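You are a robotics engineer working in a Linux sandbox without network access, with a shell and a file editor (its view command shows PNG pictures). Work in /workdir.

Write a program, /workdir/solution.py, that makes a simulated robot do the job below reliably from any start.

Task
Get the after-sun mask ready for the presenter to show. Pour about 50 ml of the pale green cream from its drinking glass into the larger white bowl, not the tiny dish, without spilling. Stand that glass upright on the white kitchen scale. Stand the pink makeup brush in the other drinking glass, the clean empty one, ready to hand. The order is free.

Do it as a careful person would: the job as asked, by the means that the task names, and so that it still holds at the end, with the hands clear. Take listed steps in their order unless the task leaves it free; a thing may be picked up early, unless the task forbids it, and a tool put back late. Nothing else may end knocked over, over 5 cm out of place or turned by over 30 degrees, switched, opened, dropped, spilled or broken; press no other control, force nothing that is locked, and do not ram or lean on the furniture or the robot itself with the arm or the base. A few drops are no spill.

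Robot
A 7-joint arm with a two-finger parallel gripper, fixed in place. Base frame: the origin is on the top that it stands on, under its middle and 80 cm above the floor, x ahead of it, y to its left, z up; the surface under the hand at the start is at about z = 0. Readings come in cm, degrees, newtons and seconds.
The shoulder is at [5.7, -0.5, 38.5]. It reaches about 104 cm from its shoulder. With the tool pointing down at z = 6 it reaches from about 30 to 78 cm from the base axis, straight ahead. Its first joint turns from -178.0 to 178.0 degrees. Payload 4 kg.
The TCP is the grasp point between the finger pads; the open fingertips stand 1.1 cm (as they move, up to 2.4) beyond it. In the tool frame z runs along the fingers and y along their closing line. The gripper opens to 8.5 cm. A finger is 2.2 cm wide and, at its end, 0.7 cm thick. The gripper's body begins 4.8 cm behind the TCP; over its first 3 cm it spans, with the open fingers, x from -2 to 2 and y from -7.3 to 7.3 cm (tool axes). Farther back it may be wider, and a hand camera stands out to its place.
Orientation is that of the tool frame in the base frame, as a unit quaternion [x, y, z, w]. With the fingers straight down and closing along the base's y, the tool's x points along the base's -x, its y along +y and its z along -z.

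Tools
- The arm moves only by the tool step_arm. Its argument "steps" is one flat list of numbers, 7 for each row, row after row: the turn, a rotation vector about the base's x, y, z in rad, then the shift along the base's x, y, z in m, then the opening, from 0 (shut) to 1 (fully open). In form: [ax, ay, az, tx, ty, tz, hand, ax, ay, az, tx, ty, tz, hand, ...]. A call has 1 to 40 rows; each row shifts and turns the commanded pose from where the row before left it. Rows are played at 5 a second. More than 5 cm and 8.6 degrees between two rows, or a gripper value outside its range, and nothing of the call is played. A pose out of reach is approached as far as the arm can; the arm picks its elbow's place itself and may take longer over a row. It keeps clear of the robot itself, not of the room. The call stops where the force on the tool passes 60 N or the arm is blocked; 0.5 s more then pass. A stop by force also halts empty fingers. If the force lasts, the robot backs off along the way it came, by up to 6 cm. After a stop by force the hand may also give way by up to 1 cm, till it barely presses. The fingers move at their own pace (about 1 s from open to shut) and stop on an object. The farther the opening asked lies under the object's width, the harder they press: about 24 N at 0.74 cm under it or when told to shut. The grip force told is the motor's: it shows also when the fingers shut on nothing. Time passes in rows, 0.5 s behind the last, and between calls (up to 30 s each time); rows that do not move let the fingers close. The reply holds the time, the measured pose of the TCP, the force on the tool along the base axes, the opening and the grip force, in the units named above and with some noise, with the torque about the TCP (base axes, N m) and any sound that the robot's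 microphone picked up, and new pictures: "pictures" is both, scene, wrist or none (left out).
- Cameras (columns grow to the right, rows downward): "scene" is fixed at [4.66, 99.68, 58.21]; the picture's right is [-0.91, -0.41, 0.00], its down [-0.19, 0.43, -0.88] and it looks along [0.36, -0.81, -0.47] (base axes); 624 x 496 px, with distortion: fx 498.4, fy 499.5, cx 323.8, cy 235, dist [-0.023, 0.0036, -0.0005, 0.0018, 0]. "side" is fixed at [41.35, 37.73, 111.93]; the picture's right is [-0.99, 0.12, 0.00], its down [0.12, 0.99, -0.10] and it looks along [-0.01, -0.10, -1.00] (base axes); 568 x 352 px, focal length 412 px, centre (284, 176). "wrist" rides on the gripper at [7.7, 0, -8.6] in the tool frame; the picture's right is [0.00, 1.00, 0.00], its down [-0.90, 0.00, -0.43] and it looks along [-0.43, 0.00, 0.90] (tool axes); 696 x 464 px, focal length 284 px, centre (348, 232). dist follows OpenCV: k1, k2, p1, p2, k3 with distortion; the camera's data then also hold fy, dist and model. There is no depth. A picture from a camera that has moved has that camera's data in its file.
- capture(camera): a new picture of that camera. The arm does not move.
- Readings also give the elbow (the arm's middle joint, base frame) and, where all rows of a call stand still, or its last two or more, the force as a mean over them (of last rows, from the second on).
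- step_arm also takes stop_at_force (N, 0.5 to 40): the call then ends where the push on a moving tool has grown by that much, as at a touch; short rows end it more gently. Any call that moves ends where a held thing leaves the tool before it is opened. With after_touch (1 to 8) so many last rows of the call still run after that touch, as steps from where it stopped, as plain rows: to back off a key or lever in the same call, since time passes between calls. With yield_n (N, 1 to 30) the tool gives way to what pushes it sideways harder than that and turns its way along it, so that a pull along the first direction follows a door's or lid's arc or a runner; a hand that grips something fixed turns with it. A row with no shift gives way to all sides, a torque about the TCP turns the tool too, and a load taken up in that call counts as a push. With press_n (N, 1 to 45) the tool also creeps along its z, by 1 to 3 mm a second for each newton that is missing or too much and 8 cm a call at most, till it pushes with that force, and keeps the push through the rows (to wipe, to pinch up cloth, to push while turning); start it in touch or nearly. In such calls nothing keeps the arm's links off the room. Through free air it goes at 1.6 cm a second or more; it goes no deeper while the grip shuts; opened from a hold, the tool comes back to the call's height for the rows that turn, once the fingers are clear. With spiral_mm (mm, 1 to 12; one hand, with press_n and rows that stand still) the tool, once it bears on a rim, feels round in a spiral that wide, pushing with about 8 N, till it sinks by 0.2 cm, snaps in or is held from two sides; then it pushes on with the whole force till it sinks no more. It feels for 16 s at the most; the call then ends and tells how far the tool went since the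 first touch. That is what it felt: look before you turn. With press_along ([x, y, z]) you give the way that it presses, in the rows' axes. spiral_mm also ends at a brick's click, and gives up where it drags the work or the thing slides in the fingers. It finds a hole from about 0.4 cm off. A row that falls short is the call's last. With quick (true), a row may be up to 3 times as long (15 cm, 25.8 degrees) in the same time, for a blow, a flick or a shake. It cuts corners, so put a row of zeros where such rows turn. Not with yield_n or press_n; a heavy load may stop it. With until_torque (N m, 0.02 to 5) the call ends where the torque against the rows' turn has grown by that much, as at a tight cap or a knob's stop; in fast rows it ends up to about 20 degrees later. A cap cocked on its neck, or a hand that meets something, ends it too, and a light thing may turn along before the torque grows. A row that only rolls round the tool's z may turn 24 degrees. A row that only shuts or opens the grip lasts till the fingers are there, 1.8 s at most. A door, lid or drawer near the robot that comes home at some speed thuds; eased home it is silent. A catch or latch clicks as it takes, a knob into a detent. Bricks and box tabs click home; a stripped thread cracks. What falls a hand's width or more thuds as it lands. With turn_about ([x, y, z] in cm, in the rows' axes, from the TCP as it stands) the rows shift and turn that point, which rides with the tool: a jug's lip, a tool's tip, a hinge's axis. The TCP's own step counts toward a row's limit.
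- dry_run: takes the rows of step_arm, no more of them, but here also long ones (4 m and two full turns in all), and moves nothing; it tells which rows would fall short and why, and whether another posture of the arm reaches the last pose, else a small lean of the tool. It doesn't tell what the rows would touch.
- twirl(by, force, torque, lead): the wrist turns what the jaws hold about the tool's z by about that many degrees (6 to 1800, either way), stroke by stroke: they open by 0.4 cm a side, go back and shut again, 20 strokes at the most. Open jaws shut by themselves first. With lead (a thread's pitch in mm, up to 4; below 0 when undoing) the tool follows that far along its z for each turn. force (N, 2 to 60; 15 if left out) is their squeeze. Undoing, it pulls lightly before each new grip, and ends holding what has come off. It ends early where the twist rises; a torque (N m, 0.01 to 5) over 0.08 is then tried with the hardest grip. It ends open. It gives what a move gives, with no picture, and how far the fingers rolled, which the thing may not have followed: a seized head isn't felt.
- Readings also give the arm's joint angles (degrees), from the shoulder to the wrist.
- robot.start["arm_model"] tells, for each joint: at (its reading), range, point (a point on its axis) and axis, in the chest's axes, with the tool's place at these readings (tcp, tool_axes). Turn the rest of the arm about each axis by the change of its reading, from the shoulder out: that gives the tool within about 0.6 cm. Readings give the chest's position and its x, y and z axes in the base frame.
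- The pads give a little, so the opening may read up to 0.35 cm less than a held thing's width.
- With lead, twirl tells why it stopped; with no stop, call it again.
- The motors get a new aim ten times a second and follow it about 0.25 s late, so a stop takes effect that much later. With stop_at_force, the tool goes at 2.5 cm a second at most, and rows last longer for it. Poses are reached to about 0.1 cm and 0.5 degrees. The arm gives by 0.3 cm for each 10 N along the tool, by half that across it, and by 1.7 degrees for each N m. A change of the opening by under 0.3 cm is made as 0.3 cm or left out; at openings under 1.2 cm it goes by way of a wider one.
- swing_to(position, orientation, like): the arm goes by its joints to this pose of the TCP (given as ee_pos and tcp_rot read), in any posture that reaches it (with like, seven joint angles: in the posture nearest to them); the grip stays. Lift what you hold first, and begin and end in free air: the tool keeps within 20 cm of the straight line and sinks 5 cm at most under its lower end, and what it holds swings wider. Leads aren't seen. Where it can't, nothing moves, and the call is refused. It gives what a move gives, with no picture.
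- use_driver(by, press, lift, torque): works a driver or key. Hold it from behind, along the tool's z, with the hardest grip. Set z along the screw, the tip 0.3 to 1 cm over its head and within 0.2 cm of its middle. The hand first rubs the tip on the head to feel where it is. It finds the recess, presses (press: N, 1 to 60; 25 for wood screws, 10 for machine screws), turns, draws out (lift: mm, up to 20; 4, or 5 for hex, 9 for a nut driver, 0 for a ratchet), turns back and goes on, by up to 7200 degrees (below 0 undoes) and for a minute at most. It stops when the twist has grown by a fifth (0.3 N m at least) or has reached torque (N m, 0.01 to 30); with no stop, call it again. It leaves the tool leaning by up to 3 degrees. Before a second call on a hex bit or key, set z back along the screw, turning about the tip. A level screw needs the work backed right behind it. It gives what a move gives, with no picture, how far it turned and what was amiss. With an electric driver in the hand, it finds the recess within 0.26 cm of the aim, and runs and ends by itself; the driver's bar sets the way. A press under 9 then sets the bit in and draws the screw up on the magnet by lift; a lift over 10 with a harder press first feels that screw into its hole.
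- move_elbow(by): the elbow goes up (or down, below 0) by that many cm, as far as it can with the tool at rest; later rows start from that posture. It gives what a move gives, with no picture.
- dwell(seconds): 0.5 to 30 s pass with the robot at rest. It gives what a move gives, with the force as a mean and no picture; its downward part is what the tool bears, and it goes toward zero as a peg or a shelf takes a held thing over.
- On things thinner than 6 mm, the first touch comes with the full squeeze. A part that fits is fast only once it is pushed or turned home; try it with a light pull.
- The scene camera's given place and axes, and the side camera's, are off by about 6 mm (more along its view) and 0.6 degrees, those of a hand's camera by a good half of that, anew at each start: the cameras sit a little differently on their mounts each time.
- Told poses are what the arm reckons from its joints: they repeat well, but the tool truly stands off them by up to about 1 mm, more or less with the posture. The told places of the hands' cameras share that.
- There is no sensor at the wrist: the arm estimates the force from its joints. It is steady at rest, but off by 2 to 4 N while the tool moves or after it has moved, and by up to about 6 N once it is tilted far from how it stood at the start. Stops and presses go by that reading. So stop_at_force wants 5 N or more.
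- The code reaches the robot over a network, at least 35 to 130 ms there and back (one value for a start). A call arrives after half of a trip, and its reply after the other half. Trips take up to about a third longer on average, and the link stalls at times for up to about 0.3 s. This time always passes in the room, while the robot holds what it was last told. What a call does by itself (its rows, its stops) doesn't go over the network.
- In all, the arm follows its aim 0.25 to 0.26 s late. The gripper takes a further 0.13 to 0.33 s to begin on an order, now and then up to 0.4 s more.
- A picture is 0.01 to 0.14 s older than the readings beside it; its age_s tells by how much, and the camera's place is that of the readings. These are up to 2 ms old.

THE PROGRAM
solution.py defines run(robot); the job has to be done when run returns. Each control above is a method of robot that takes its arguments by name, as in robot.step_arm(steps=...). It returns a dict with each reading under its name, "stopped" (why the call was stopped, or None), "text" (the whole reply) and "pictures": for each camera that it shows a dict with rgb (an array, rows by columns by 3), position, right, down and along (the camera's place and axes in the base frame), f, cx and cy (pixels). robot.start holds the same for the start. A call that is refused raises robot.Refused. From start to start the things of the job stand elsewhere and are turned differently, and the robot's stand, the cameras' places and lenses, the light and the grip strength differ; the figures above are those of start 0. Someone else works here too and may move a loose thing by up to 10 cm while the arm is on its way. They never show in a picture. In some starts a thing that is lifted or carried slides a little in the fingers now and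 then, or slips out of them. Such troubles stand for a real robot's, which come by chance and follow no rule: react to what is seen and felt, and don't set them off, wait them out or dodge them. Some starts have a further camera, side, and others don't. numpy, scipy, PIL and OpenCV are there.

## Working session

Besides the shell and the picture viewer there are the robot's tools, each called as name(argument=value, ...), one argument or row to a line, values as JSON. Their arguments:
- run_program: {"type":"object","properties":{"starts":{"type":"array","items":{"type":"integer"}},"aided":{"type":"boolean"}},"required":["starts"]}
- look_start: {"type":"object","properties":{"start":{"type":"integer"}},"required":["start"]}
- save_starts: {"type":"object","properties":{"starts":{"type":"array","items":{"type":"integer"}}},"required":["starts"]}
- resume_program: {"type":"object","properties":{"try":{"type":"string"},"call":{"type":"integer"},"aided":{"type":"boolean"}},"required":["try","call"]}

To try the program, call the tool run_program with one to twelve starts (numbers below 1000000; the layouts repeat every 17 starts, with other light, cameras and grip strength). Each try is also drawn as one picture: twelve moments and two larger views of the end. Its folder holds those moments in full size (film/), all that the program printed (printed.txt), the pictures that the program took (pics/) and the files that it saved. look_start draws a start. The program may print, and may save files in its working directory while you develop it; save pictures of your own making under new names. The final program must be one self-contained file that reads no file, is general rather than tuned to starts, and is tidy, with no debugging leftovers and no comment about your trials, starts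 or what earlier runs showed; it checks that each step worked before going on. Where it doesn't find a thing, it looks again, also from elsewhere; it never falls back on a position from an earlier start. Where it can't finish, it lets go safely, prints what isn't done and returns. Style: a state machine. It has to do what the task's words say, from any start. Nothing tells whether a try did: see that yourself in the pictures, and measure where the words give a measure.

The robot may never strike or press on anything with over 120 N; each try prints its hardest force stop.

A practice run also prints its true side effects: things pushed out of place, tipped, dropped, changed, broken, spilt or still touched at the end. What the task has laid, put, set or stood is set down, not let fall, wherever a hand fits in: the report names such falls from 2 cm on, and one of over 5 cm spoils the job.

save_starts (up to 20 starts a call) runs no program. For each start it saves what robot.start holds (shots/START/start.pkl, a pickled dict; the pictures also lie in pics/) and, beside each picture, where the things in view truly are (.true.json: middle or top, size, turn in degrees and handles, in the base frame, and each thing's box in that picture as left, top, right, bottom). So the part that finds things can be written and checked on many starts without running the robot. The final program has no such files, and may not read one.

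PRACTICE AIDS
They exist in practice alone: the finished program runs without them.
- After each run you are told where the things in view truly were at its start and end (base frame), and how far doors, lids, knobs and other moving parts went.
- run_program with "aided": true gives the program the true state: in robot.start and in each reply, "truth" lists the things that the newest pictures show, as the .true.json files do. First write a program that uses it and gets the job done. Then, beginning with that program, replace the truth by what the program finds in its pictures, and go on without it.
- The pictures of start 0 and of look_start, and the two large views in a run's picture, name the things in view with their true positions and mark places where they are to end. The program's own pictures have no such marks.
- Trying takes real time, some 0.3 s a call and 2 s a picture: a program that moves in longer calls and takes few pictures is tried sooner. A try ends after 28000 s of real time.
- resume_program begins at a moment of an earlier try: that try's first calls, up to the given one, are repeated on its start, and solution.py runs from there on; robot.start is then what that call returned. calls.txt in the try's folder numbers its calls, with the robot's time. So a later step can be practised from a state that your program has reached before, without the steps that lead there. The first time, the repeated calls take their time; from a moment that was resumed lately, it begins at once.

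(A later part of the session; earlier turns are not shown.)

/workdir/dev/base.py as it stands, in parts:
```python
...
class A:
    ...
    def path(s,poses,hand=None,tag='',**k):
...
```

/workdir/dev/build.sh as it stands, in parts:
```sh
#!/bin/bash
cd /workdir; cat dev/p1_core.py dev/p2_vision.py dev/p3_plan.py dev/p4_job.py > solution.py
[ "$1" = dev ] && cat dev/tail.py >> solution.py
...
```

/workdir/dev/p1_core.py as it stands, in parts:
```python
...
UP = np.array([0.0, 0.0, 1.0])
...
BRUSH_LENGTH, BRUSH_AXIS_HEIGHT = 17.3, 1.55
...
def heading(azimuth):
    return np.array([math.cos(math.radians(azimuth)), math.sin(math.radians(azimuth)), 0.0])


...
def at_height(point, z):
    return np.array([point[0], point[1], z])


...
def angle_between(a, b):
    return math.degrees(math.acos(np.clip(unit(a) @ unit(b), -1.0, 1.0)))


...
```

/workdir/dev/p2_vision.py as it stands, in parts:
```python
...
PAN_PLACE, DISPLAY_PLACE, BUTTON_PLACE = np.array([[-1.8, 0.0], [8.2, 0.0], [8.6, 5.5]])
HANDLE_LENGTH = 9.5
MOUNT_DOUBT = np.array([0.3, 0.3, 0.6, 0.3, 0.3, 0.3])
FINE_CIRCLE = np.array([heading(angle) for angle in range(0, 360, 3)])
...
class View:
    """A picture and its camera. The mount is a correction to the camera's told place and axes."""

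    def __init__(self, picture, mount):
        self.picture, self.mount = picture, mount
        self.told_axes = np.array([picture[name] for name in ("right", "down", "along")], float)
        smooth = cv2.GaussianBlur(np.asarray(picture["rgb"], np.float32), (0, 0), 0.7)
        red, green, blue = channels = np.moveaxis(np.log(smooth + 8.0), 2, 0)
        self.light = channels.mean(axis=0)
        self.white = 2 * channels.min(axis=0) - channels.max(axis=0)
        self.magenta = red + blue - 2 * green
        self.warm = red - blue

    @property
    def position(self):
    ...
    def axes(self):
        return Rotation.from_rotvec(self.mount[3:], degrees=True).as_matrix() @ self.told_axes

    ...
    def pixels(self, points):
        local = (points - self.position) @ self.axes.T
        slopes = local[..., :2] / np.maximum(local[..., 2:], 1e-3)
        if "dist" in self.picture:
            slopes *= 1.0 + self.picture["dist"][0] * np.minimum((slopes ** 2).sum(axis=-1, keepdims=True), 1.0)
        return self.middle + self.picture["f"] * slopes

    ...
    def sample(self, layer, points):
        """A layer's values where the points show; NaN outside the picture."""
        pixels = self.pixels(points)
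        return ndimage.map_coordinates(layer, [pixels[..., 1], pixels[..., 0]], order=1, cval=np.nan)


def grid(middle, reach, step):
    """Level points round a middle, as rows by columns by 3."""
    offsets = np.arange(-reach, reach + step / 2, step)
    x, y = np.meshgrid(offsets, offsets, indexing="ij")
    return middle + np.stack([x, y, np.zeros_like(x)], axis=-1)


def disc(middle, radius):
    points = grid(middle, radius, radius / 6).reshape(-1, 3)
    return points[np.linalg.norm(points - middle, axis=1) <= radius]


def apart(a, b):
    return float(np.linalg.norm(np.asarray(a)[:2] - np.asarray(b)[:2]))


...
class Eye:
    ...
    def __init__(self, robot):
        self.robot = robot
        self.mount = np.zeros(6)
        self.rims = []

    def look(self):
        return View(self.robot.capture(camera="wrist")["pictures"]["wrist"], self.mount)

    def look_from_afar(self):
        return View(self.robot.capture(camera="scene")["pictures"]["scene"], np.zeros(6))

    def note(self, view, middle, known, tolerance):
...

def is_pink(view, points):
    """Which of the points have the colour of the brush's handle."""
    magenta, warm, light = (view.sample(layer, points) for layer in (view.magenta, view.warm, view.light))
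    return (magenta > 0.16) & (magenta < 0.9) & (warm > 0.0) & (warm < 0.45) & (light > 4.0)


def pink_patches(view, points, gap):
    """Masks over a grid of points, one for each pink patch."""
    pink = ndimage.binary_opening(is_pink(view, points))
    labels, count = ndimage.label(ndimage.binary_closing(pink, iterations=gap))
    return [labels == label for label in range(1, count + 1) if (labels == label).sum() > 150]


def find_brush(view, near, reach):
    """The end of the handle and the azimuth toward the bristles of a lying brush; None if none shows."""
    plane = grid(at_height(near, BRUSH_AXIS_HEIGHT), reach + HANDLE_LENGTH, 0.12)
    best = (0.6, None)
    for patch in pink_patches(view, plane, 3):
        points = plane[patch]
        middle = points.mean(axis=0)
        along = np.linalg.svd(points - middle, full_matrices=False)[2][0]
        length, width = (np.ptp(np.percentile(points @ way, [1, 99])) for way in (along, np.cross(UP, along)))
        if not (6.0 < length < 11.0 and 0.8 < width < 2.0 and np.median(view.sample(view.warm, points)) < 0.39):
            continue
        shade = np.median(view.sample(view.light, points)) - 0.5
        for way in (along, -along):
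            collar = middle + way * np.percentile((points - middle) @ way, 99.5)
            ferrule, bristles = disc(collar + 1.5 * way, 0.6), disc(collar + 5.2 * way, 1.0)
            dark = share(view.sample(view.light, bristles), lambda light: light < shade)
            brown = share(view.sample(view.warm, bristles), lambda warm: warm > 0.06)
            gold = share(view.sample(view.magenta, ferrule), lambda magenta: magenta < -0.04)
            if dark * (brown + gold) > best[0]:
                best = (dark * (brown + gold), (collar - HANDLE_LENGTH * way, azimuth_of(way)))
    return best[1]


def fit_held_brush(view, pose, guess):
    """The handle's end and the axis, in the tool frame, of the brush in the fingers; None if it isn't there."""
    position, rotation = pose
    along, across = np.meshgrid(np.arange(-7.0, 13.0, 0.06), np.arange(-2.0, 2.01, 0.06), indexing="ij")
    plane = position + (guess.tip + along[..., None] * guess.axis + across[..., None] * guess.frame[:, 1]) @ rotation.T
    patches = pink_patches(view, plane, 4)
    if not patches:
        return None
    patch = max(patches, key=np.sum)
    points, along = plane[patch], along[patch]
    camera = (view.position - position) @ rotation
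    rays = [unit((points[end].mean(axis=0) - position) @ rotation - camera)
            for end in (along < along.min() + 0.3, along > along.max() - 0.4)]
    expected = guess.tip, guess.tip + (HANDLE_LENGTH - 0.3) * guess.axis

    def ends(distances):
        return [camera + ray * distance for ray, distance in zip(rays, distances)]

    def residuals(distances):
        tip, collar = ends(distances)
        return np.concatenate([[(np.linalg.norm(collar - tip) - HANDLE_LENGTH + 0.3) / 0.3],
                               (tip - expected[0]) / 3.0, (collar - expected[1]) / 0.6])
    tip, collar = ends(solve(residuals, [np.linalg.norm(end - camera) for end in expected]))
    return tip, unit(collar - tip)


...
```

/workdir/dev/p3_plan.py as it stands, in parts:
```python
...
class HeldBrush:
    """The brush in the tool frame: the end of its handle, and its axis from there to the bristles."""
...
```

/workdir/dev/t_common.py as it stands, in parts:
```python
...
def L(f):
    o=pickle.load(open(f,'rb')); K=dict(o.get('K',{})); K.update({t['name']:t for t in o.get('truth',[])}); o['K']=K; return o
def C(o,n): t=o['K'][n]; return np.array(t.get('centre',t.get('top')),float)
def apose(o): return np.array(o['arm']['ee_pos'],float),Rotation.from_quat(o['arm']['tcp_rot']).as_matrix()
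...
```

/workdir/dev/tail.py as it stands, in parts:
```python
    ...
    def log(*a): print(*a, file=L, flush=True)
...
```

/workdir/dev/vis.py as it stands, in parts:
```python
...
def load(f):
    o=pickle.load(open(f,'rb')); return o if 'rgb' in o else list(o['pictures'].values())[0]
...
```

View /tmp/m.png

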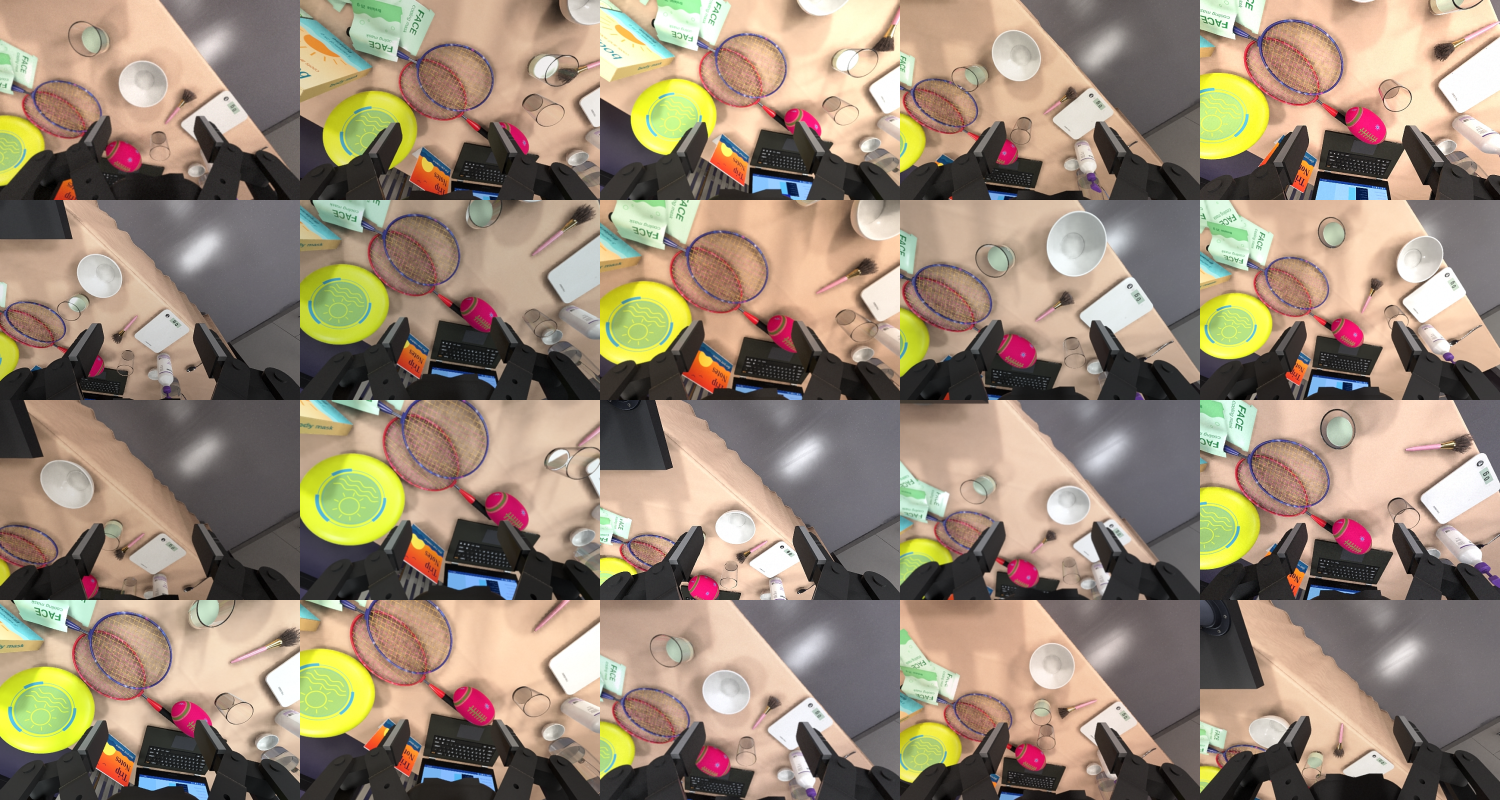

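```bash
cd /workdir; cat > /tmp/e3.py <<'E'
exec(open('/workdir/dev/t_common.py').read())
import json
rows=[]
for d in sorted(glob.glob('/workdir/shots/*'),key=lambda f:int(f.split('/')[3])):
    st=pickle.load(open(d+'/start.pkl','rb')); v=View(st['pictures']['wrist'],np.zeros(6))
    T=json.load(open(d+'/pics/000_wrist.true.json')); T=T if isinstance(T,list) else T.get('things',T)
    K={t['name']:t for t in T}
    a=np.asarray(v.picture['rgb'],float); ok=a.max(axis=2)<250
    sel=(v.warm>0.15)&(v.warm<0.55)&(abs(v.magenta)<0.2)&(v.light>4.8)&ok
    out=[np.median(v.magenta[sel]),np.median(v.warm[sel])]
    for name,r,h in (('mixing bowl',5,4),('kitchen scale pan',5,1.8),('glass of mask cream',1.5,3.5),('makeup brush',0,0)):
        if name in K and r:
            p=disc(at_height(K[name].get('centre',K[name].get('top')),h),r); g=v.sample(ok.astype(float),p)>0.99
            out+=[np.median(v.sample(l,p)[g]) if g.sum()>30 else np.nan for l in (v.magenta,v.warm)]
        elif r: out+=[np.nan]*2
    dark=v.light[380:,:]<4.3
    out+=[np.median(v.magenta[380:][dark]),np.median(v.warm[380:][dark]),np.median(v.light[380:][dark])]
    rows.append(out); print(d.split('/')[-1].rjust(3),np.array(out))
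R=np.array(rows)
for i,n in ((2,'bowl'),(4,'scale'),(6,'cream'),(8,'hand')):
    for k in (0,1):
        g=np.isfinite(R[:,i+k]); c=np.polyfit(R[g,k],R[g,i+k],1); print(n,k,c,'sd',R[g,i+k].std().round(3),'res',(R[g,i+k]-R[g,k]).std().round(3),(R[g,i+k]-np.polyval(c,R[g,k])).std().round(3))
E
python3 /tmp/e3.py
```

```text
  0 [ 0.05  0.35   nan   nan   nan   nan -0.13  0.09  0.05  0.11  3.99]
  1 [ 0.08  0.25  0.04 -0.02   nan   nan -0.14 -0.01  0.08 -0.04  3.94]
  2 [ 0.02  0.29 -0.01  0.01 -0.    0.    0.03  0.04  0.02 -0.    3.91]
  3 [ 0.01  0.3  -0.02  0.03 -0.01  0.   -0.2   0.05  0.03  0.03  3.84]
  4 [ 0.    0.37   nan   nan -0.03  0.07 -0.22  0.11 -0.    0.1   3.85]
  5 [ 0.01  0.38 -0.03  0.1  -0.01  0.07 -0.22  0.12  0.01  0.13  3.69]
  6 [ 0.04  0.3   0.    0.02   nan   nan -0.18  0.03  0.04  0.05  3.95]
  7 [-0.    0.33 -0.04  0.06 -0.01  0.04 -0.22  0.07 -0.01  0.06  3.82]
  8 [0.02 0.3   nan  nan  nan  nan  nan  nan 0.02 0.06 3.97]
  9 [ 0.01  0.34 -0.02  0.06   nan   nan -0.2   0.08  0.02  0.1   3.81]
 10 [ 0.    0.32   nan   nan   nan   nan -0.22  0.05  0.01  0.09  3.76]
 11 [ 0.02  0.37 -0.02  0.09   nan   nan -0.19  0.11  0.02  0.08  4.  ]
 12 [ 0.05  0.46   nan   nan   nan   nan -0.17  0.22  0.05  0.21  3.93]
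 13 [ 0.    0.35 -0.03  0.07 -0.01  0.04 -0.03  0.02  0.01  0.08  3.98]
 14 [0.02 0.35  nan  nan  nan  nan  nan  nan 0.01 0.11 3.84]
 15 [ 0.03  0.39 -0.01  0.12   nan   nan -0.19  0.13  0.03  0.15  3.74]
 16 [-0.    0.3  -0.04  0.03  0.06  0.18 -0.21  0.04 -0.01  0.02  3.96]
500 [ 0.04  0.35 -0.    0.08  0.03  0.06 -0.19  0.09  0.03  0.09  3.8 ]
501 [0.02 0.34  nan  nan  nan  nan 0.   0.02 0.02 0.1  3.88]
502 [ 0.01  0.35   nan   nan   nan   nan   nan   nan -0.    0.09  4.1 ]
503 [ 0.    0.37 -0.03  0.09 -0.02  0.07 -0.2   0.12  0.    0.09  3.92]
504 [ 0.04  0.38   nan   nan   nan   nan -0.12  0.14  0.04  0.12  3.95]
505 [ 0.02  0.3  -0.02  0.02 -0.01 -0.   -0.18  0.03  0.02  0.01  3.68]
506 [-0.01  0.26   nan   nan -0.04 -0.04 -0.23 -0.   -0.    0.01  3.68]
507 [ 0.02  0.41 -0.02  0.14   nan   nan   nan   nan  0.02  0.18  3.93]
508 [ 0.01  0.27 -0.04 -0.01 -0.02 -0.03 -0.22  0.   -0.   -0.02  3.79]
509 [ 0.02  0.33 -0.02  0.06   nan   nan -0.2   0.07  0.03  0.06  3.81]
510 [ 0.02  0.36 -0.02  0.08 -0.01  0.06 -0.2   0.1   0.02  0.07  3.68]
511 [ 0.01  0.27   nan   nan   nan   nan   nan   nan -0.01  0.03  3.75]
512 [ 0.03  0.29 -0.02  0.02   nan   nan  0.04  0.04  0.02 -0.01  4.06]
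513 [ 0.03  0.27 -0.01 -0.    0.03  0.18 -0.17  0.    0.03 -0.02  3.92]
514 [ 0.05  0.27   nan   nan   nan   nan -0.18  0.01  0.04  0.01  3.82]
515 [-0.01  0.26   nan   nan   nan   nan -0.23 -0.   -0.01  0.01  3.91]
516 [0.01 0.35  nan  nan  nan  nan  nan  nan 0.01 0.09 3.92]
517 [ 0.04  0.27  0.   -0.    0.08  0.09 -0.18  0.01  0.04 -0.02  3.97]
518 [ 0.05  0.39  0.01  0.11  0.04  0.11 -0.17  0.13  0.05  0.12  3.9 ]
519 [ 0.02  0.34 -0.01  0.06 -0.    0.04 -0.2   0.08  0.03  0.06  3.88]
bowl 0 [ 0.92 -0.04] sd 0.017 res 0.004 0.004
bowl 1 [ 0.97 -0.27] sd 0.043 res 0.005 0.004
scale 0 [ 1.29 -0.02] sd 0.032 res 0.025 0.024
scale 1 [ 0.28 -0.03] sd 0.06 res 0.066 0.059
cream 0 [ 0.93 -0.19] sd 0.074 res 0.071 0.071
cream 1 [ 1.01 -0.27] sd 0.053 res 0.018 0.018
hand 0 [ 0.98 -0.  ] sd 0.02 res 0.006 0.006
hand 1 [ 1.11 -0.3 ] sd 0.057 res 0.021 0.021
```

```bash
cd /workdir; cp dev/p2_vision.py /tmp/p2_old.py; python3 - <<'E'
p='dev/p2_vision.py'; s=open(p).read()
s=s.replace('''MOUNT_DOUBT =''','''TABLE_TINT = np.array([0.02, 0.33])      # its magenta and warm in a picture without a colour cast
MOUNT_DOUBT =''')
s=s.replace('''    """A picture and its camera. The mount is a correction to the camera's told place and axes."""

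    def __init__(self, picture, mount):
''','''    """A picture and its camera. The mount corrects the camera's told place and axes, the cast its colours."""

    def __init__(self, picture, mount=np.zeros(6), cast=np.zeros(3)):
''')
s=s.replace('''        red, green, blue = channels = np.moveaxis(np.log(smooth + 8.0), 2, 0)
''','''        unclipped = np.clip((255.0 - smooth.min(axis=2, keepdims=True)) / 25.0, 0.0, 1.0)
        red, green, blue = channels = np.moveaxis(np.log(smooth + 8.0) - cast * unclipped, 2, 0)
''')
s=s.replace('''def grid(middle, reach, step):''','''def colour_cast(picture):
    """By how much each channel of a camera is off, going by the colour of the table."""
    view = View(picture)
    tints = np.stack([view.magenta, view.warm], axis=-1) - TABLE_TINT
    table = (abs(tints) < 0.2).all(axis=-1) & (view.light > 4.8) & (np.max(picture["rgb"], axis=2) < 250)
    magenta, warm = np.median(tints[table], axis=0) if table.any() else (0.0, 0.0)
    return np.array([magenta / 6 + warm / 2, -magenta / 3, magenta / 6 - warm / 2], np.float32)


def grid(middle, reach, step):''')
s=s.replace('''        self.rims = []

    def look(self):
        return View(self.robot.capture(camera="wrist")["pictures"]["wrist"], self.mount)

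    def look_from_afar(self):
        return View(self.robot.capture(camera="scene")["pictures"]["scene"], np.zeros(6))
''','''        self.casts = {camera: colour_cast(picture) for camera, picture in robot.start["pictures"].items()}
        self.rims = []

    def look(self):
        return View(self.robot.capture(camera="wrist")["pictures"]["wrist"], self.mount, self.casts["wrist"])

    def look_from_afar(self):
        return View(self.robot.capture(camera="scene")["pictures"]["scene"], cast=self.casts["scene"])
''')
old=s[s.index('def is_pink'):s.index('def find_brush')]
new='''def is_pink(view, points):
    """Which of the points have the colour of the brush's handle."""
    magenta, warm, light = (view.sample(layer, points) for layer in (view.magenta, view.warm, view.light))
    return (magenta > 0.16) & (magenta < 0.9) & (warm > 0.0) & (warm < 0.45) & (light > 4.4)


def pink_patches(view, points, step):
    """Masks over a grid of points, one for each pink patch, with the narrow white glare that lies on it."""
    pink = is_pink(view, points)
    blue = np.nan_to_num(view.sample(view.magenta - view.warm, points)) / 2
    glare = (ndimage.white_tophat(blue, round(2.2 / step)) > 0.06) & (view.sample(view.light, points) > 5.35)
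    labels, count = ndimage.label(ndimage.binary_closing(ndimage.binary_opening(pink | glare), iterations=3))
    sizes, pinks = (ndimage.sum(mask, labels, range(count + 1)) * step ** 2 for mask in (labels > 0, pink))
    return [labels == label for label in np.flatnonzero((sizes > 1.5) & (pinks > 0.05 * sizes))]


'''
s=s.replace(old,new)
s=s.replace("pink_patches(view, plane, 3)","pink_patches(view, plane, 0.12)").replace("pink_patches(view, plane, 4)","pink_patches(view, plane, 0.06)")
open(p,'w').write(s)
E
cat > dev/bench.py <<'E'
exec(open('/workdir/dev/t_common.py').read())
import re
def shots(run):
    """(state, index in state, file, following log lines)"""
    lines=open(run+'/log.txt').read().split('\n'); st=None; out=[]
    for i,l in enumerate(lines):
        if l[:1].isupper(): st=l.split()[0]; k=0
        m=re.match(r'  (c\d+) (wrist|scene)',l)
        if m: out.append((st,k,m[2],f'{run}/{m[1]}.pkl',lines[i+1:i+4])); k+=1
    return out
_cast={}
def cast_of(run,cam):
    if (run,cam) not in _cast:
        f=next(s[3] for s in shots(run) if s[2]==cam and (s[1]>=1 or cam=='scene')); _cast[run,cam]=colour_cast(L(f)['pictures'][cam])
    return _cast[run,cam]
def bright(run,cam='wrist'):
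    a=np.concatenate([np.asarray(L(s[3])['pictures'][cam]['rgb'])[::8,::8].ravel() for s in shots(run)[:12] if s[2]==cam]); return a.mean()
def VV(f,gain=1.0,cam='wrist'):
    o=L(f); p=dict(o['pictures'][cam]); p['rgb']=np.clip(np.asarray(p['rgb'],np.float32)*gain,0,255).astype(np.uint8)
    return o,View(p,o['mount'] if cam=='wrist' else np.zeros(6),cast_of(os.path.dirname(f),cam))
ALL=[r for r in sorted(glob.glob('/workdir/runs/0[1-9]?_start*')) if os.path.exists(r+'/log.txt') and glob.glob(r+'/c0*.pkl')]
E
cat > /tmp/t1.py <<'E'
exec(open('/workdir/dev/bench.py').read())
for r in ALL:
    b=bright(r); S=shots(r); line=[]
    for target in (100,b,160,172):
        errs=[];miss=[]
        for st,k,cam,f,nx in S:
            if st=='FIND_BRUSH' or (st=='TAKE_BRUSH' and k<3):
                o,v=VV(f,target/b)
                if not any(t['name']=='makeup brush' for t in o.get('truth',[])): continue
                c=C(o,'makeup brush'); br=find_brush(v,c,12)
                if br is None: miss.append(f[-8:-4]); continue
                e=br[0]+heading(br[1])*BRUSH_LENGTH/2-c
                errs.append([e@heading(br[1]),e@heading(br[1]+90),(br[1]-o['K']['makeup brush']['yaw']+90)%180-90])
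        line.append(f"{np.abs(errs).max(axis=0) if errs else None} {miss}")
    print(r[-11:],int(b),*line,sep=' | ',flush=True)
E
time python3 /tmp/t1.py
```

```text
/011_start9 | 137 | [0.36 0.18 0.74] [] | [0.7  0.19 0.48] [] | [1.8  0.17 0.45] [] | [0.06 0.17 0.1 ] ['c070', 'c074', 'c078']
012_start10 | 131 | [0.32 0.27 0.87] [] | [0.32 0.27 0.87] [] | [0.28 0.27 0.89] [] | [0.32 0.27 0.9 ] []
012_start11 | 118 | [0.24 0.03 0.82] [] | [0.24 0.04 0.64] ['c109', 'c111'] | None ['c105', 'c109', 'c111', 'c113'] | None ['c105', 'c109', 'c111', 'c113']
012_start12 | 134 | [0.29 0.12 2.09] [] | [0.49 0.12 0.84] ['c150'] | [2.4  0.09 0.4 ] ['c150', 'c152'] | [2.56 0.09 0.4 ] ['c150', 'c152']
012_start13 | 126 | [0.2  0.18 0.15] [] | [0.25 0.18 0.16] [] | [0.25 0.19 0.22] [] | [0.25 0.17 0.52] []
012_start14 | 114 | [0.12 0.25 0.59] [] | [0.13 0.25 0.55] [] | [0.13 0.26 0.56] [] | [0.13 0.24 0.58] []
012_start15 | 131 | [0.28 0.26 0.59] ['c102'] | [0.28 0.26 0.62] ['c102'] | [6.64 0.25 0.63] ['c098', 'c102'] | [6.64 0.22 0.76] ['c098', 'c102', 'c114']
012_start16 | 133 | [0.16 0.16 0.74] [] | [0.17 0.17 0.77] [] | [0.15 0.17 0.79] [] | [0.12 0.17 0.76] []
012_start18 | 125 | [0.16 0.13 0.38] [] | [0.16 0.13 0.4 ] [] | [0.13 0.13 0.37] [] | [0.15 0.12 0.51] []
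012_start19 | 136 | [0.21 0.08 1.18] [] | [0.21 0.08 1.2 ] ['c074', 'c076'] | [6.81 0.08 1.14] ['c074', 'c076'] | [0.14 0.05 1.35] ['c074', 'c076', 'c078']
012_start20 | 124 | [0.28 0.22 0.71] [] | [0.28 0.22 0.65] [] | [0.27 0.21 0.64] ['c074'] | [0.27 0.2  0.77] ['c074']
012_start21 | 141 | [0.15 0.14 0.33] [] | [0.15 0.16 0.24] [] | [0.5  0.16 0.4 ] [] | [0.5  0.16 0.41] []
012_start34 | 117 | [0.17 0.19 0.87] [] | [0.17 0.19 0.85] ['c181'] | [6.62 0.2  0.39] ['c181', 'c183'] | [6.62 0.18 0.33] ['c181', 'c183']
/013_start0 | 142 | [1.92 0.84 3.57] ['c090', 'c111'] | [0.35 0.14 1.71] ['c090', 'c099', 'c101', 'c111', 'c113', 'c128', 'c130', 'c132', 'c148', 'c160', 'c172', 'c184', 'c196', 'c198', 'c213'] | [2.57 0.12 1.87] ['c090', 'c099', 'c101', 'c111', 'c113', 'c128', 'c130', 'c132', 'c146', 'c148', 'c160', 'c172', 'c182', 'c184', 'c196', 'c198', 'c213'] | [2.57 0.14 1.45] ['c086', 'c090', 'c099', 'c101', 'c111', 'c113', 'c124', 'c128', 'c130', 'c132', 'c146', 'c148', 'c154', 'c158', 'c160', 'c166', 'c170', 'c172', 'c178', 'c182', 'c184', 'c190', 'c194', 'c196', 'c198', 'c213']
/013_start1 | 119 | [0.25 0.17 0.33] [] | [0.25 0.17 0.44] [] | [0.25 0.17 0.39] [] | [0.25 0.17 0.52] []
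/013_start2 | 136 | [0.21 0.06 1.23] [] | [2.38 0.05 1.05] ['c116'] | [2.55 0.05 1.08] ['c116', 'c118'] | [2.67 0.02 1.44] ['c116', 'c118']
/013_start3 | 124 | [0.2  0.21 0.69] [] | [0.2  0.21 0.72] [] | [0.2 0.2 0.7] ['c090'] | [0.16 0.2  0.76] ['c090', 'c092']
/013_start5 | 134 | [0.18 0.29 0.41] [] | [0.18 0.29 0.39] [] | [0.21 0.28 0.29] [] | [0.16 0.26 0.36] []
/013_start6 | 132 | [0.22 0.17 0.28] [] | [0.24 0.17 0.31] [] | [0.24 0.17 0.58] [] | [0.24 0.17 0.52] []
real	0m41.494s
user	0m40.671s
sys	0m0.913s
```

```bash
cd /workdir
python3 - <<'E'
p='dev/p2_vision.py'; s=open(p).read()
s=s.replace('''        self.warm = red - blue
''','''        self.warm = red - blue
        self.blue = blue - green
''')
old=s[s.index('def pink_patches'):s.index('def fit_held_brush')]
new='''def brush_score(view, collars, azimuth, margin):
    """How well a lying brush shows with its collar, where the handle meets the ferrule, at each of these places.

    Glare may whiten the handle, but it stays bluer than the table beside it and than the golden ferrule.
    """
    def points(alongs, asides):
        offsets = [[along * heading(azimuth) + aside * heading(azimuth + 90) for aside in asides] for along in alongs]
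        return collars[:, None, None] + offsets

    alongs, width = np.arange(-margin, -7.0, -1.2), np.array([-1.0, 0.0, 1.0]) * (HANDLE_RADIUS - margin)
    handle = points(alongs, width)
    blue, light = (view.sample(layer, handle).mean(axis=2, keepdims=True) for layer in (view.blue, view.light))
    beside = view.sample(view.blue, points(alongs, np.array([-1.0, 1.0]) * (HANDLE_RADIUS + margin)))
    ferrule = view.sample(view.blue, points([margin, 1.5], [-0.55, 0.0, 0.55])).mean(axis=2, keepdims=True)
    bristles = view.sample(view.light, points([4.5, 5.5, 6.5], [-0.8, 0.0, 0.8]))
    parts = (np.tanh((blue - beside) / 0.1), np.tanh((blue[:, :1] - ferrule) / 0.2),
             np.tanh((light[:, :3] - bristles) / 0.4), (light > 4.4) & (abs(view.sample(view.warm, handle) - 0.2) < 0.3))
    return np.prod([np.maximum(np.nan_to_num(part).mean(axis=(1, 2)), 0.0) for part in parts], axis=0)


def find_brush(view, near, reach):
    """The clearness, the end of the handle and the azimuth toward the bristles of the best match for a lying brush."""
    places = grid(at_height(near, BRUSH_AXIS_HEIGHT), reach, 0.3)
    collars = places[ndimage.binary_dilation(is_pink(view, places), iterations=4)]
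    score, collar, azimuth = 0.0, near, 0.0
    for turns, margin in ((range(0, 360, 8), 0.45), (range(-8, 9), 0.2)):
        if len(collars):
            scores = np.array([brush_score(view, collars, azimuth + angle, margin) for angle in turns])
            way, place = np.unravel_index(scores.argmax(), scores.shape)
            score, collar, azimuth = scores.max(), collars[place], azimuth + turns[way]
            collars = grid(collar, 0.7, 0.07).reshape(-1, 3)
    return score, (collar - HANDLE_LENGTH * heading(azimuth), azimuth)


def pink_patches(view, points, gap):
    """Masks over a grid of points, one for each pink patch."""
    pink = ndimage.binary_opening(is_pink(view, points))
    labels, count = ndimage.label(ndimage.binary_closing(pink, iterations=gap))
    return [labels == label for label in range(1, count + 1) if (labels == label).sum() > 150]


'''
s=s.replace(old,new).replace("pink_patches(view, plane, 0.06)","pink_patches(view, plane, 4)")
s=s.replace("HANDLE_LENGTH = 9.5","HANDLE_LENGTH, HANDLE_RADIUS = 9.5, 0.7")
open(p,'w').write(s)
E
cat > /tmp/t1.py <<'E'
exec(open('/workdir/dev/bench.py').read())
for r in ALL[int(sys.argv[1])::2]:
    b=bright(r); S=shots(r); line=[]
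    for target in (100,b,172):
        errs=[];sc=[]
        for st,k,cam,f,nx in S:
            if st=='FIND_BRUSH' or (st=='TAKE_BRUSH' and k<3):
                o,v=VV(f,target/b)
                if not any(t['name']=='makeup brush' for t in o.get('truth',[])): continue
                c=C(o,'makeup brush'); s,br=find_brush(v,c,12); sc.append(s)
                e=br[0]+heading(br[1])*BRUSH_LENGTH/2-c
                errs.append([e@heading(br[1]),e@heading(br[1]+90),(br[1]-o['K']['makeup brush']['yaw']+90)%180-90])
        line.append(f"{np.abs(errs).max(axis=0) if errs else None} {min(sc):.2f}")
    print(r[-11:],int(b),*line,sep=' | ',flush=True)
E
time (python3 /tmp/t1.py 0 > /tmp/o0 & python3 /tmp/t1.py 1 > /tmp/o1; wait); cat /tmp/o0 /tmp/o1
```

```text
/011_start9 | 137 | [0.44 0.11 2.  ] 0.88 | [0.44 0.11 2.  ] 0.89 | [0.44 0.08 2.  ] 0.87
012_start11 | 118 | [0.25 0.1  3.  ] 0.78 | [0.25 0.1  3.  ] 0.79 | [0.27 0.08 2.  ] 0.69
012_start13 | 126 | [0.27 0.22 2.  ] 0.87 | [0.27 0.22 2.  ] 0.88 | [0.27 0.22 2.  ] 0.86
012_start15 | 131 | [ 3.02  0.79 18.  ] 0.11 | [ 3.02  0.79 18.  ] 0.13 | [ 3.08  0.75 18.  ] 0.13
012_start18 | 125 | [0.19 0.21 3.  ] 0.91 | [0.19 0.23 2.  ] 0.91 | [0.19 0.21 3.  ] 0.90
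012_start20 | 124 | [0.31 0.23 2.  ] 0.84 | [0.31 0.23 2.  ] 0.85 | [0.28 0.17 2.  ] 0.85
012_start34 | 117 | [0.17 0.24 2.  ] 0.85 | [0.17 0.24 2.  ] 0.85 | [0.12 0.2  2.  ] 0.78
/013_start1 | 119 | [0.25 0.25 2.  ] 0.89 | [0.25 0.25 2.  ] 0.89 | [0.2  0.23 1.  ] 0.80
/013_start3 | 124 | [0.23 0.27 1.  ] 0.87 | [0.23 0.28 2.  ] 0.87 | [0.23 0.27 1.  ] 0.84
/013_start6 | 132 | [0.26 0.22 2.  ] 0.87 | [0.22 0.26 2.  ] 0.87 | [0.22 0.26 2.  ] 0.84
012_start10 | 131 | [0.26 0.33 3.  ] 0.88 | [0.26 0.33 3.  ] 0.88 | [0.26 0.33 3.  ] 0.89
012_start12 | 134 | [0.33 0.17 1.  ] 0.85 | [0.33 0.17 1.  ] 0.86 | [3.18 0.22 4.  ] 0.05
012_start14 | 114 | [0.23 0.34 3.  ] 0.90 | [0.23 0.34 3.  ] 0.90 | [0.23 0.34 4.  ] 0.90
012_start16 | 133 | [0.21 0.14 2.  ] 0.89 | [0.21 0.14 2.  ] 0.89 | [0.21 0.14 2.  ] 0.89
012_start19 | 136 | [0.23 0.1  1.  ] 0.87 | [0.23 0.1  1.  ] 0.88 | [0.23 0.12 1.  ] 0.85
012_start21 | 141 | [0.16 0.07 2.  ] 0.80 | [0.16 0.07 2.  ] 0.81 | [0.16 0.09 2.  ] 0.76
/013_start0 | 142 | [1.77 0.74 2.  ] 0.78 | [1.77 0.74 2.  ] 0.78 | [ 7.22  0.89 45.  ] 0.00
/013_start2 | 136 | [0.27 0.14 1.  ] 0.82 | [0.27 0.14 1.  ] 0.83 | [0.27 0.14 1.  ] 0.78
/013_start5 | 134 | [0.22 0.3  3.  ] 0.89 | [0.22 0.3  3.  ] 0.90 | [0.22 0.3  3.  ] 0.90
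real	0m51.689s
user	1m27.609s
sys	0m1.052s
```

```bash
cd /workdir; cat > /tmp/t2.py <<'E'
exec(open('/workdir/dev/bench.py').read())
tiles=[]
for r,target in (('012_start15',131),('012_start12',172),('013_start0',155),('013_start0',172)):
    r='/workdir/runs/'+r; b=bright(r)
    for st,k,cam,f,nx in shots(r):
        if st=='FIND_BRUSH' or (st=='TAKE_BRUSH' and k<3):
            o,v=VV(f,target/b); c=C(o,'makeup brush'); s,br=find_brush(v,c,12)
            if s<0.65:
                az=o['K']['makeup brush']['yaw']
                best=max(brush_score(v,grid(at_height(c,1.55),1.5,0.1).reshape(-1,3),a,0.2).max() for a in (az,az+180))
                print(f[-22:],target,round(s,2),'at truth',round(best,2))
                im=v.picture['rgb'].copy(); cv2.circle(im,tuple(v.pixels(c).astype(int)),4,(0,0,255),-1); tiles.append(cv2.resize(im,(348,232),interpolation=cv2.INTER_AREA))
tiles=tiles[:8]
while len(tiles)%4: tiles.append(tiles[0]*0)
cv2.imwrite('/tmp/m.png',np.vstack([np.hstack(tiles[i:i+4]) for i in range(0,len(tiles),4)])[...,::-1])
E
python3 /tmp/t2.py
```

```text
s/012_start15/c102.pkl 131 0.13 at truth 0.05
s/012_start12/c150.pkl 172 0.05 at truth 0.79
ns/013_start0/c086.pkl 172 0.0 at truth 0.82
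ns/013_start0/c166.pkl 172 0.01 at truth 0.82
```

View /tmp/m.png

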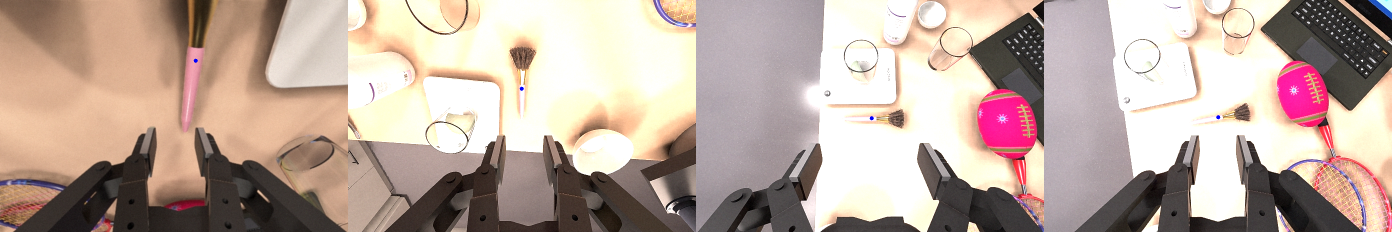

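```bash
cd /workdir; python3 - <<'E'
p='dev/p2_vision.py'; s=open(p).read()
s=s.replace('''    collars = places[ndimage.binary_dilation(is_pink(view, places), iterations=4)]
''','''    ridges = ndimage.white_tophat(np.nan_to_num(view.sample(view.blue, places)), 9) > 0.08
    collars = places[ndimage.binary_dilation(ridges & has_handle_tint(view, places))]
''')
s=s.replace('''(light > 4.4) & (abs(view.sample(view.warm, handle) - 0.2) < 0.3))''','''has_handle_tint(view, handle))''')
s=s.replace('''def is_pink(view, points):
    """Which of the points have the colour of the brush's handle."""
    magenta, warm, light = (view.sample(layer, points) for layer in (view.magenta, view.warm, view.light))
    return (magenta > 0.16) & (magenta < 0.9) & (warm > 0.0) & (warm < 0.45) & (light > 4.4)
''','''def has_handle_tint(view, points, least=-0.03):
    """Which of the points have a colour between white and the pink of the brush's handle."""
    magenta, warm, light = (view.sample(layer, points) for layer in (view.magenta, view.warm, view.light))
    return (magenta > least) & (magenta < 0.9) & (warm > -0.05) & (warm < 0.47) & (light > 4.4)


def is_pink(view, points):
    return has_handle_tint(view, points, 0.16)
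''')
open(p,'w').write(s)
E
cat > /tmp/t3.py <<'E'
exec(open('/workdir/dev/bench.py').read())
for r in ALL[int(sys.argv[1])::2]:
    b=bright(r); S=shots(r); line=[]; T=[]
    for target in (b,168):
        out=[]
        for st,k,cam,f,nx in S:
            if cam=='wrist' and st in('SURVEY','FIND_BRUSH','INSPECT'):
                if len(out)>7: break
                o,v=VV(f,target/b); t0=time.time(); s,br=find_brush(v,v.position,40); T.append(time.time()-t0)
                e=apart(br[0]+heading(br[1])*BRUSH_LENGTH/2,C(o,'makeup brush')) if 'makeup brush' in o['K'] else 99
                out.append(f"{st[0]}{s:.2f}{'+' if e<1.2 else 'x'}")
        line.append(' '.join(out))
    print(r[-7:],f'{max(T):.1f}s',*line,sep=' | ',flush=True)
E
time (python3 /tmp/t3.py 0 > /tmp/o0 & python3 /tmp/t3.py 1 > /tmp/o1; wait); cat /tmp/o0 /tmp/o1
```

```text
_start9 | 2.4s | S0.83+ S0.85+ S0.83+ F0.89+ I0.83x I0.76x | S0.79+ S0.83+ S0.80+ F0.88+ I0.83x I0.71x
start11 | 2.0s | S0.76+ S0.66+ S0.65+ F0.79+ I0.81+ I0.12x | S0.72+ S0.55+ S0.57+ F0.74+ I0.80+ I0.13x
start13 | 1.5s | S0.85+ S0.83+ S0.80x F0.88+ I0.76x I0.66x | S0.85+ S0.83+ S0.78x F0.88+ I0.75x I0.58x
start15 | 1.3s | S0.68+ S0.80+ S0.83+ F0.86+ F0.87+ I0.63x I0.67x | S0.67+ S0.80+ S0.84+ F0.86+ F0.87+ I0.64x I0.67x
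start18 | 1.5s | S0.91+ S0.89+ S0.87+ F0.91+ I0.76+ I0.07x | S0.90+ S0.88+ S0.87+ F0.90+ I0.75+ I0.09x
start20 | 2.5s | S0.70+ S0.72+ S0.80+ F0.86+ I0.70x I0.63x | S0.71+ S0.71+ S0.80+ F0.86+ I0.72x I0.64x
start34 | 2.4s | S0.86+ S0.81+ S0.71+ F0.90+ I0.79x I0.71x | S0.82+ S0.74+ S0.57+ F0.87+ I0.80x I0.67x
_start1 | 1.7s | S0.88+ S0.87+ S0.80+ F0.90+ I0.72+ I0.13x | S0.81+ S0.86+ S0.75+ F0.81+ I0.70+ I0.04x
_start3 | 2.2s | S0.77+ S0.75+ S0.86+ F0.88+ I0.72x I0.63x | S0.75+ S0.73+ S0.87+ F0.87+ I0.69x I0.54x
_start6 | 1.4s | S0.86+ S0.84+ S0.78+ F0.88+ I0.81x I0.78x | S0.87+ S0.81+ S0.73+ F0.85+ I0.82x I0.64x
start10 | 2.4s | S0.87+ S0.88+ S0.85+ F0.90+ I0.84x I0.37x | S0.87+ S0.87+ S0.85+ F0.90+ I0.85x I0.37x
start12 | 1.9s | S0.90+ S0.89+ S0.84+ F0.91+ I0.83x I0.78x | S0.90+ S0.88+ S0.81+ F0.88+ I0.82x I0.70x
start14 | 1.4s | S0.80+ S0.88+ S0.88+ F0.91+ I0.84x I0.76x | S0.80+ S0.89+ S0.87+ F0.92+ I0.84x I0.76x
start16 | 2.1s | S0.80+ S0.80+ S0.84+ F0.89+ I0.86x I0.81x | S0.79+ S0.79+ S0.83+ F0.89+ I0.86x I0.81x
start19 | 1.9s | S0.87+ S0.82+ S0.74+ F0.90+ I0.85x I0.84x | S0.85+ S0.78+ S0.67+ F0.90+ I0.85x I0.84x
start21 | 2.1s | S0.84+ S0.75+ S0.73+ F0.81+ I0.81x I0.80x | S0.84+ S0.70+ S0.71+ F0.76+ I0.81x I0.81x
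_start0 | 2.3s | S0.87+ S0.81+ S0.69+ F0.89+ F0.89+ F0.90+ F0.91+ F0.91+ | S0.86+ S0.77+ S0.63+ F0.83+ F0.85+ F0.89+ F0.86+ F0.88+
_start2 | 2.1s | S0.85+ S0.78+ S0.62+ F0.86+ I0.85x I0.72x | S0.86+ S0.72+ S0.50+ F0.83+ I0.85x I0.73x
_start5 | 2.9s | S0.86+ S0.86+ S0.79+ F0.90+ I0.84x I0.77x | S0.86+ S0.87+ S0.78+ F0.90+ I0.85x I0.77x
real	2m2.179s
user	4m1.688s
sys	0m0.806s
```

```bash
cd /workdir; cat > /tmp/t4.py <<'E'
exec(open('/workdir/dev/bench.py').read())
for r in ALL[int(sys.argv[1])::2]:
    b=bright(r); S=shots(r); line=[]
    for target in (100,b,168):
        out=[]; held=None
        for st,k,cam,f,nx in S:
            if st=='TAKE_BRUSH' and k==3:
                o,v=VV(f,target/b); p,R=apose(o); c=C(o,'makeup brush'); az=o['K']['makeup brush']['yaw']
                if heading(az)@R[:,0]<0: az+=180
                held=HeldBrush((at_height(c,1.55)-heading(az)*BRUSH_LENGTH/2-p)@R,heading(az)@R)
            elif st!='STAND_BRUSH': continue
            else: o,v=VV(f,target/b); p,R=apose(o); c=C(o,'makeup brush')
            seen=fit_held_brush(v,(p,R),held)
            if seen is None: out.append('None'); continue
            h=HeldBrush(*seen); e=p+R@(h.tip+h.axis*BRUSH_LENGTH/2)-c
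            out.append(f"{np.linalg.norm(e):.1f}/{np.linalg.norm(h.tip-held.tip):.1f}"); held=h
        line.append(' '.join(out))
    print(r[-7:],*line,sep=' | ',flush=True)
E
time (python3 /tmp/t4.py 0 > /tmp/o0 & python3 /tmp/t4.py 1 > /tmp/o1; wait); cat /tmp/o0 /tmp/o1; grep -n "brush\|FAKE" runs/012_start13/log.txt | head -5; python3 - <<'E'
exec(open('/workdir/dev/bench.py').read())
r='/workdir/runs/012_start13'
for s in shots(r)[:3]:
    o,v=VV(s[3]); sc,b=find_brush(v,v.position,40); print(sc,b[0]+heading(b[1])*8.65,b[1],o['K']['makeup brush'])
E
```

```text
_start9 | 0.2/0.9 0.3/0.1 0.3/0.1 | 0.2/0.8 0.2/0.1 0.3/0.1 | 0.3/0.8 0.3/0.5 0.3/0.3
start11 | 0.1/0.7 0.5/0.2 0.5/0.1 | 0.1/0.7 0.4/0.2 0.5/0.1 | 0.4/0.7 0.4/0.7 0.5/0.1
start13 | 0.1/0.8 0.4/0.1 0.5/0.1 | 0.1/0.8 0.0/0.1 0.2/0.1 | 0.1/0.9 0.1/0.5 0.3/0.1
start15 | 0.2/1.0 0.6/0.1 0.6/0.0 | 0.2/0.9 0.5/0.1 0.6/0.0 | 0.2/0.9 0.5/0.9 0.6/0.4
start18 | 0.3/0.8 0.5/0.1 0.5/0.0 | 0.1/0.8 0.5/0.1 0.5/0.0 | 0.1/0.8 0.5/0.2 0.3/0.1
start20 | 0.2/0.8 0.4/0.1 0.5/0.1 0.4/0.0 | 0.1/0.7 0.2/0.0 0.3/0.1 0.2/0.0 | 0.0/0.7 0.2/0.4 0.2/0.4 0.2/0.2
start34 | 0.1/0.8 0.8/0.1 0.5/0.0 | 0.1/0.8 0.6/0.1 0.4/0.1 | 0.4/1.1 0.4/0.2 0.3/0.0
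_start1 | 0.1/0.8 0.3/0.1 0.4/0.0 0.3/0.0 | 0.1/0.8 0.2/0.1 0.2/0.0 0.2/0.0 | 0.1/0.8 0.3/0.6 0.2/0.1 0.1/0.0
_start3 | 0.1/0.8 0.1/0.1 0.2/0.0 0.3/0.0 | 0.2/0.7 0.1/0.1 0.1/0.0 0.1/0.0 | 0.2/0.7 0.1/0.6 0.1/0.4 0.1/0.4
_start6 | 0.2/0.8 0.3/0.4 0.7/0.4 0.7/0.1 0.7/0.1 0.7/0.0 | 0.1/0.7 0.3/0.4 0.6/0.4 0.7/0.1 0.7/0.0 0.6/0.0 | 0.2/0.8 0.4/3.2 0.6/1.1 0.7/1.3 0.6/1.2 0.6/0.9
start10 | 0.1/0.8 0.2/0.1 0.8/0.1 0.7/0.1 | 0.1/0.8 0.2/0.1 0.8/0.1 0.7/0.0 | 0.1/0.8 0.1/1.3 0.7/0.8 0.7/1.5
start12 | 0.2/0.9 0.3/0.1 0.2/0.1 | 0.2/0.9 0.3/0.1 0.2/0.1 | 0.5/1.5 0.3/1.1 0.3/1.3
start14 | 0.3/0.9 0.4/0.1 0.5/0.0 | 0.3/0.9 0.3/0.0 0.5/0.1 | 0.3/1.0 0.3/0.5 0.4/0.1
start16 | 0.1/0.8 0.3/0.1 0.2/0.1 | 0.1/0.8 0.1/0.1 0.1/0.1 | 0.1/0.8 0.1/0.4 0.1/0.2
start19 | 0.2/1.2 0.4/0.2 0.4/0.1 | 0.2/1.2 0.5/0.1 0.4/0.1 | 0.2/1.2 0.4/0.1 0.3/0.1
start21 | 0.1/0.8 0.3/0.1 0.3/0.1 | 0.2/0.8 0.1/0.1 0.3/0.1 | 0.2/0.8 0.3/0.4 0.3/0.1
_start0 | 0.1/1.0 0.3/1.9 0.4/3.6 | 0.1/1.0 0.3/1.9 0.4/3.5 | 0.6/2.5 0.5/2.1 0.4/3.5
_start2 | 0.2/0.8 0.4/0.1 0.6/0.0 0.5/0.1 0.9/0.1 0.9/0.1 | 0.2/0.8 0.4/0.1 0.5/0.0 0.4/0.1 0.8/0.2 0.8/0.1 | 0.2/0.9 0.4/0.1 0.5/0.1 0.5/0.1 0.8/0.1 0.8/0.1
_start5 | 0.1/0.8 0.4/0.0 0.4/0.1 0.4/0.1 | 0.0/0.8 0.3/0.0 0.3/0.0 0.4/0.1 | 0.0/0.8 0.1/0.0 0.2/0.4 0.4/0.5
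85:  check_brush tip [-10.44   0.07   4.05]
87:  check_brush tip [-10.32  -0.     3.93]
0.851548364851676 [45.07 39.94  1.55] 136.0 {'name': 'makeup brush', 'centre': [44.5, 39.5, 1.6], 'size': [17.3, 3.1, 3.1], 'yaw': 136.0, 'tilt': 0, 'foot_top_z': [0.0, 3.1]}
0.8278603258101295 [44.29 40.41  1.55] 136.0 {'name': 'makeup brush', 'centre': [44.5, 39.5, 1.6], 'size': [17.3, 3.1, 3.1], 'yaw': 136.0, 'tilt': 0, 'foot_top_z': [0.0, 3.1]}
0.7986827303481278 [43.47 40.31  1.55] 136.0 {'name': 'makeup brush', 'centre': [44.5, 39.5, 1.6], 'size': [17.3, 3.1, 3.1], 'yaw': 136.0, 'tilt': 0, 'foot_top_z': [0.0, 3.1]}
real	0m8.217s
user	0m14.615s
sys	0m0.741s
```

```bash
cd /workdir; cat > /tmp/t5.py <<'E'
exec(open('/workdir/dev/bench.py').read())
tiles=[]
for r,n,g in (('013_start0','c118',1),('013_start0','c135',1),('013_start0','c201',1),('012_start12',None,1),('013_start6',1,1.2),('012_start10',1,1.2)):
    r='/workdir/runs/'+r
    f=f'{r}/{n}.pkl' if isinstance(n,str) else [s[3] for s in shots(r) if (s[0]=='TAKE_BRUSH' and s[1]==3) or s[0]=='STAND_BRUSH'][n or 0]
    o,v=VV(f,g); p,R=apose(o); im=v.picture['rgb'].copy()
    c=C(o,'makeup brush'); print(f[-22:],'lean',round(angle_between(R[:,2],-UP)),'w',o['arm']['gripper_width'],'centre in tool',(c-p)@R,o['K']['makeup brush'].get('tilt'))
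    pink=(v.magenta>0.16)&(v.magenta<0.9)&(v.warm>-0.05)&(v.warm<0.47)&(v.light>4.4)
    m=im.copy(); m[pink]=(0,255,0)
    tiles.append(cv2.resize(np.vstack([im[200:,268:428],m[200:,268:428]]),None,fx=1.5,fy=1.5))
cv2.imwrite('/tmp/m.png',np.hstack(tiles)[...,::-1])
E
python3 /tmp/t5.py
```

```text
ns/013_start0/c118.pkl lean 10 w 1.88 centre in tool [-2.12  0.06  1.69] 1
ns/013_start0/c135.pkl lean 10 w 1.93 centre in tool [-2.08 -0.14  0.95] 18
ns/013_start0/c201.pkl lean 20 w 1.93 centre in tool [-2.01 -0.15  0.72] 18
s/012_start12/c157.pkl lean 5 w 1.83 centre in tool [-2.04  0.11  1.43] 2
ns/013_start6/c182.pkl lean 47 w 1.76 centre in tool [-1.69  0.02  1.67] 57
s/012_start10/c197.pkl lean 38 w 1.85 centre in tool [-1.73  0.04  2.15] 58
```

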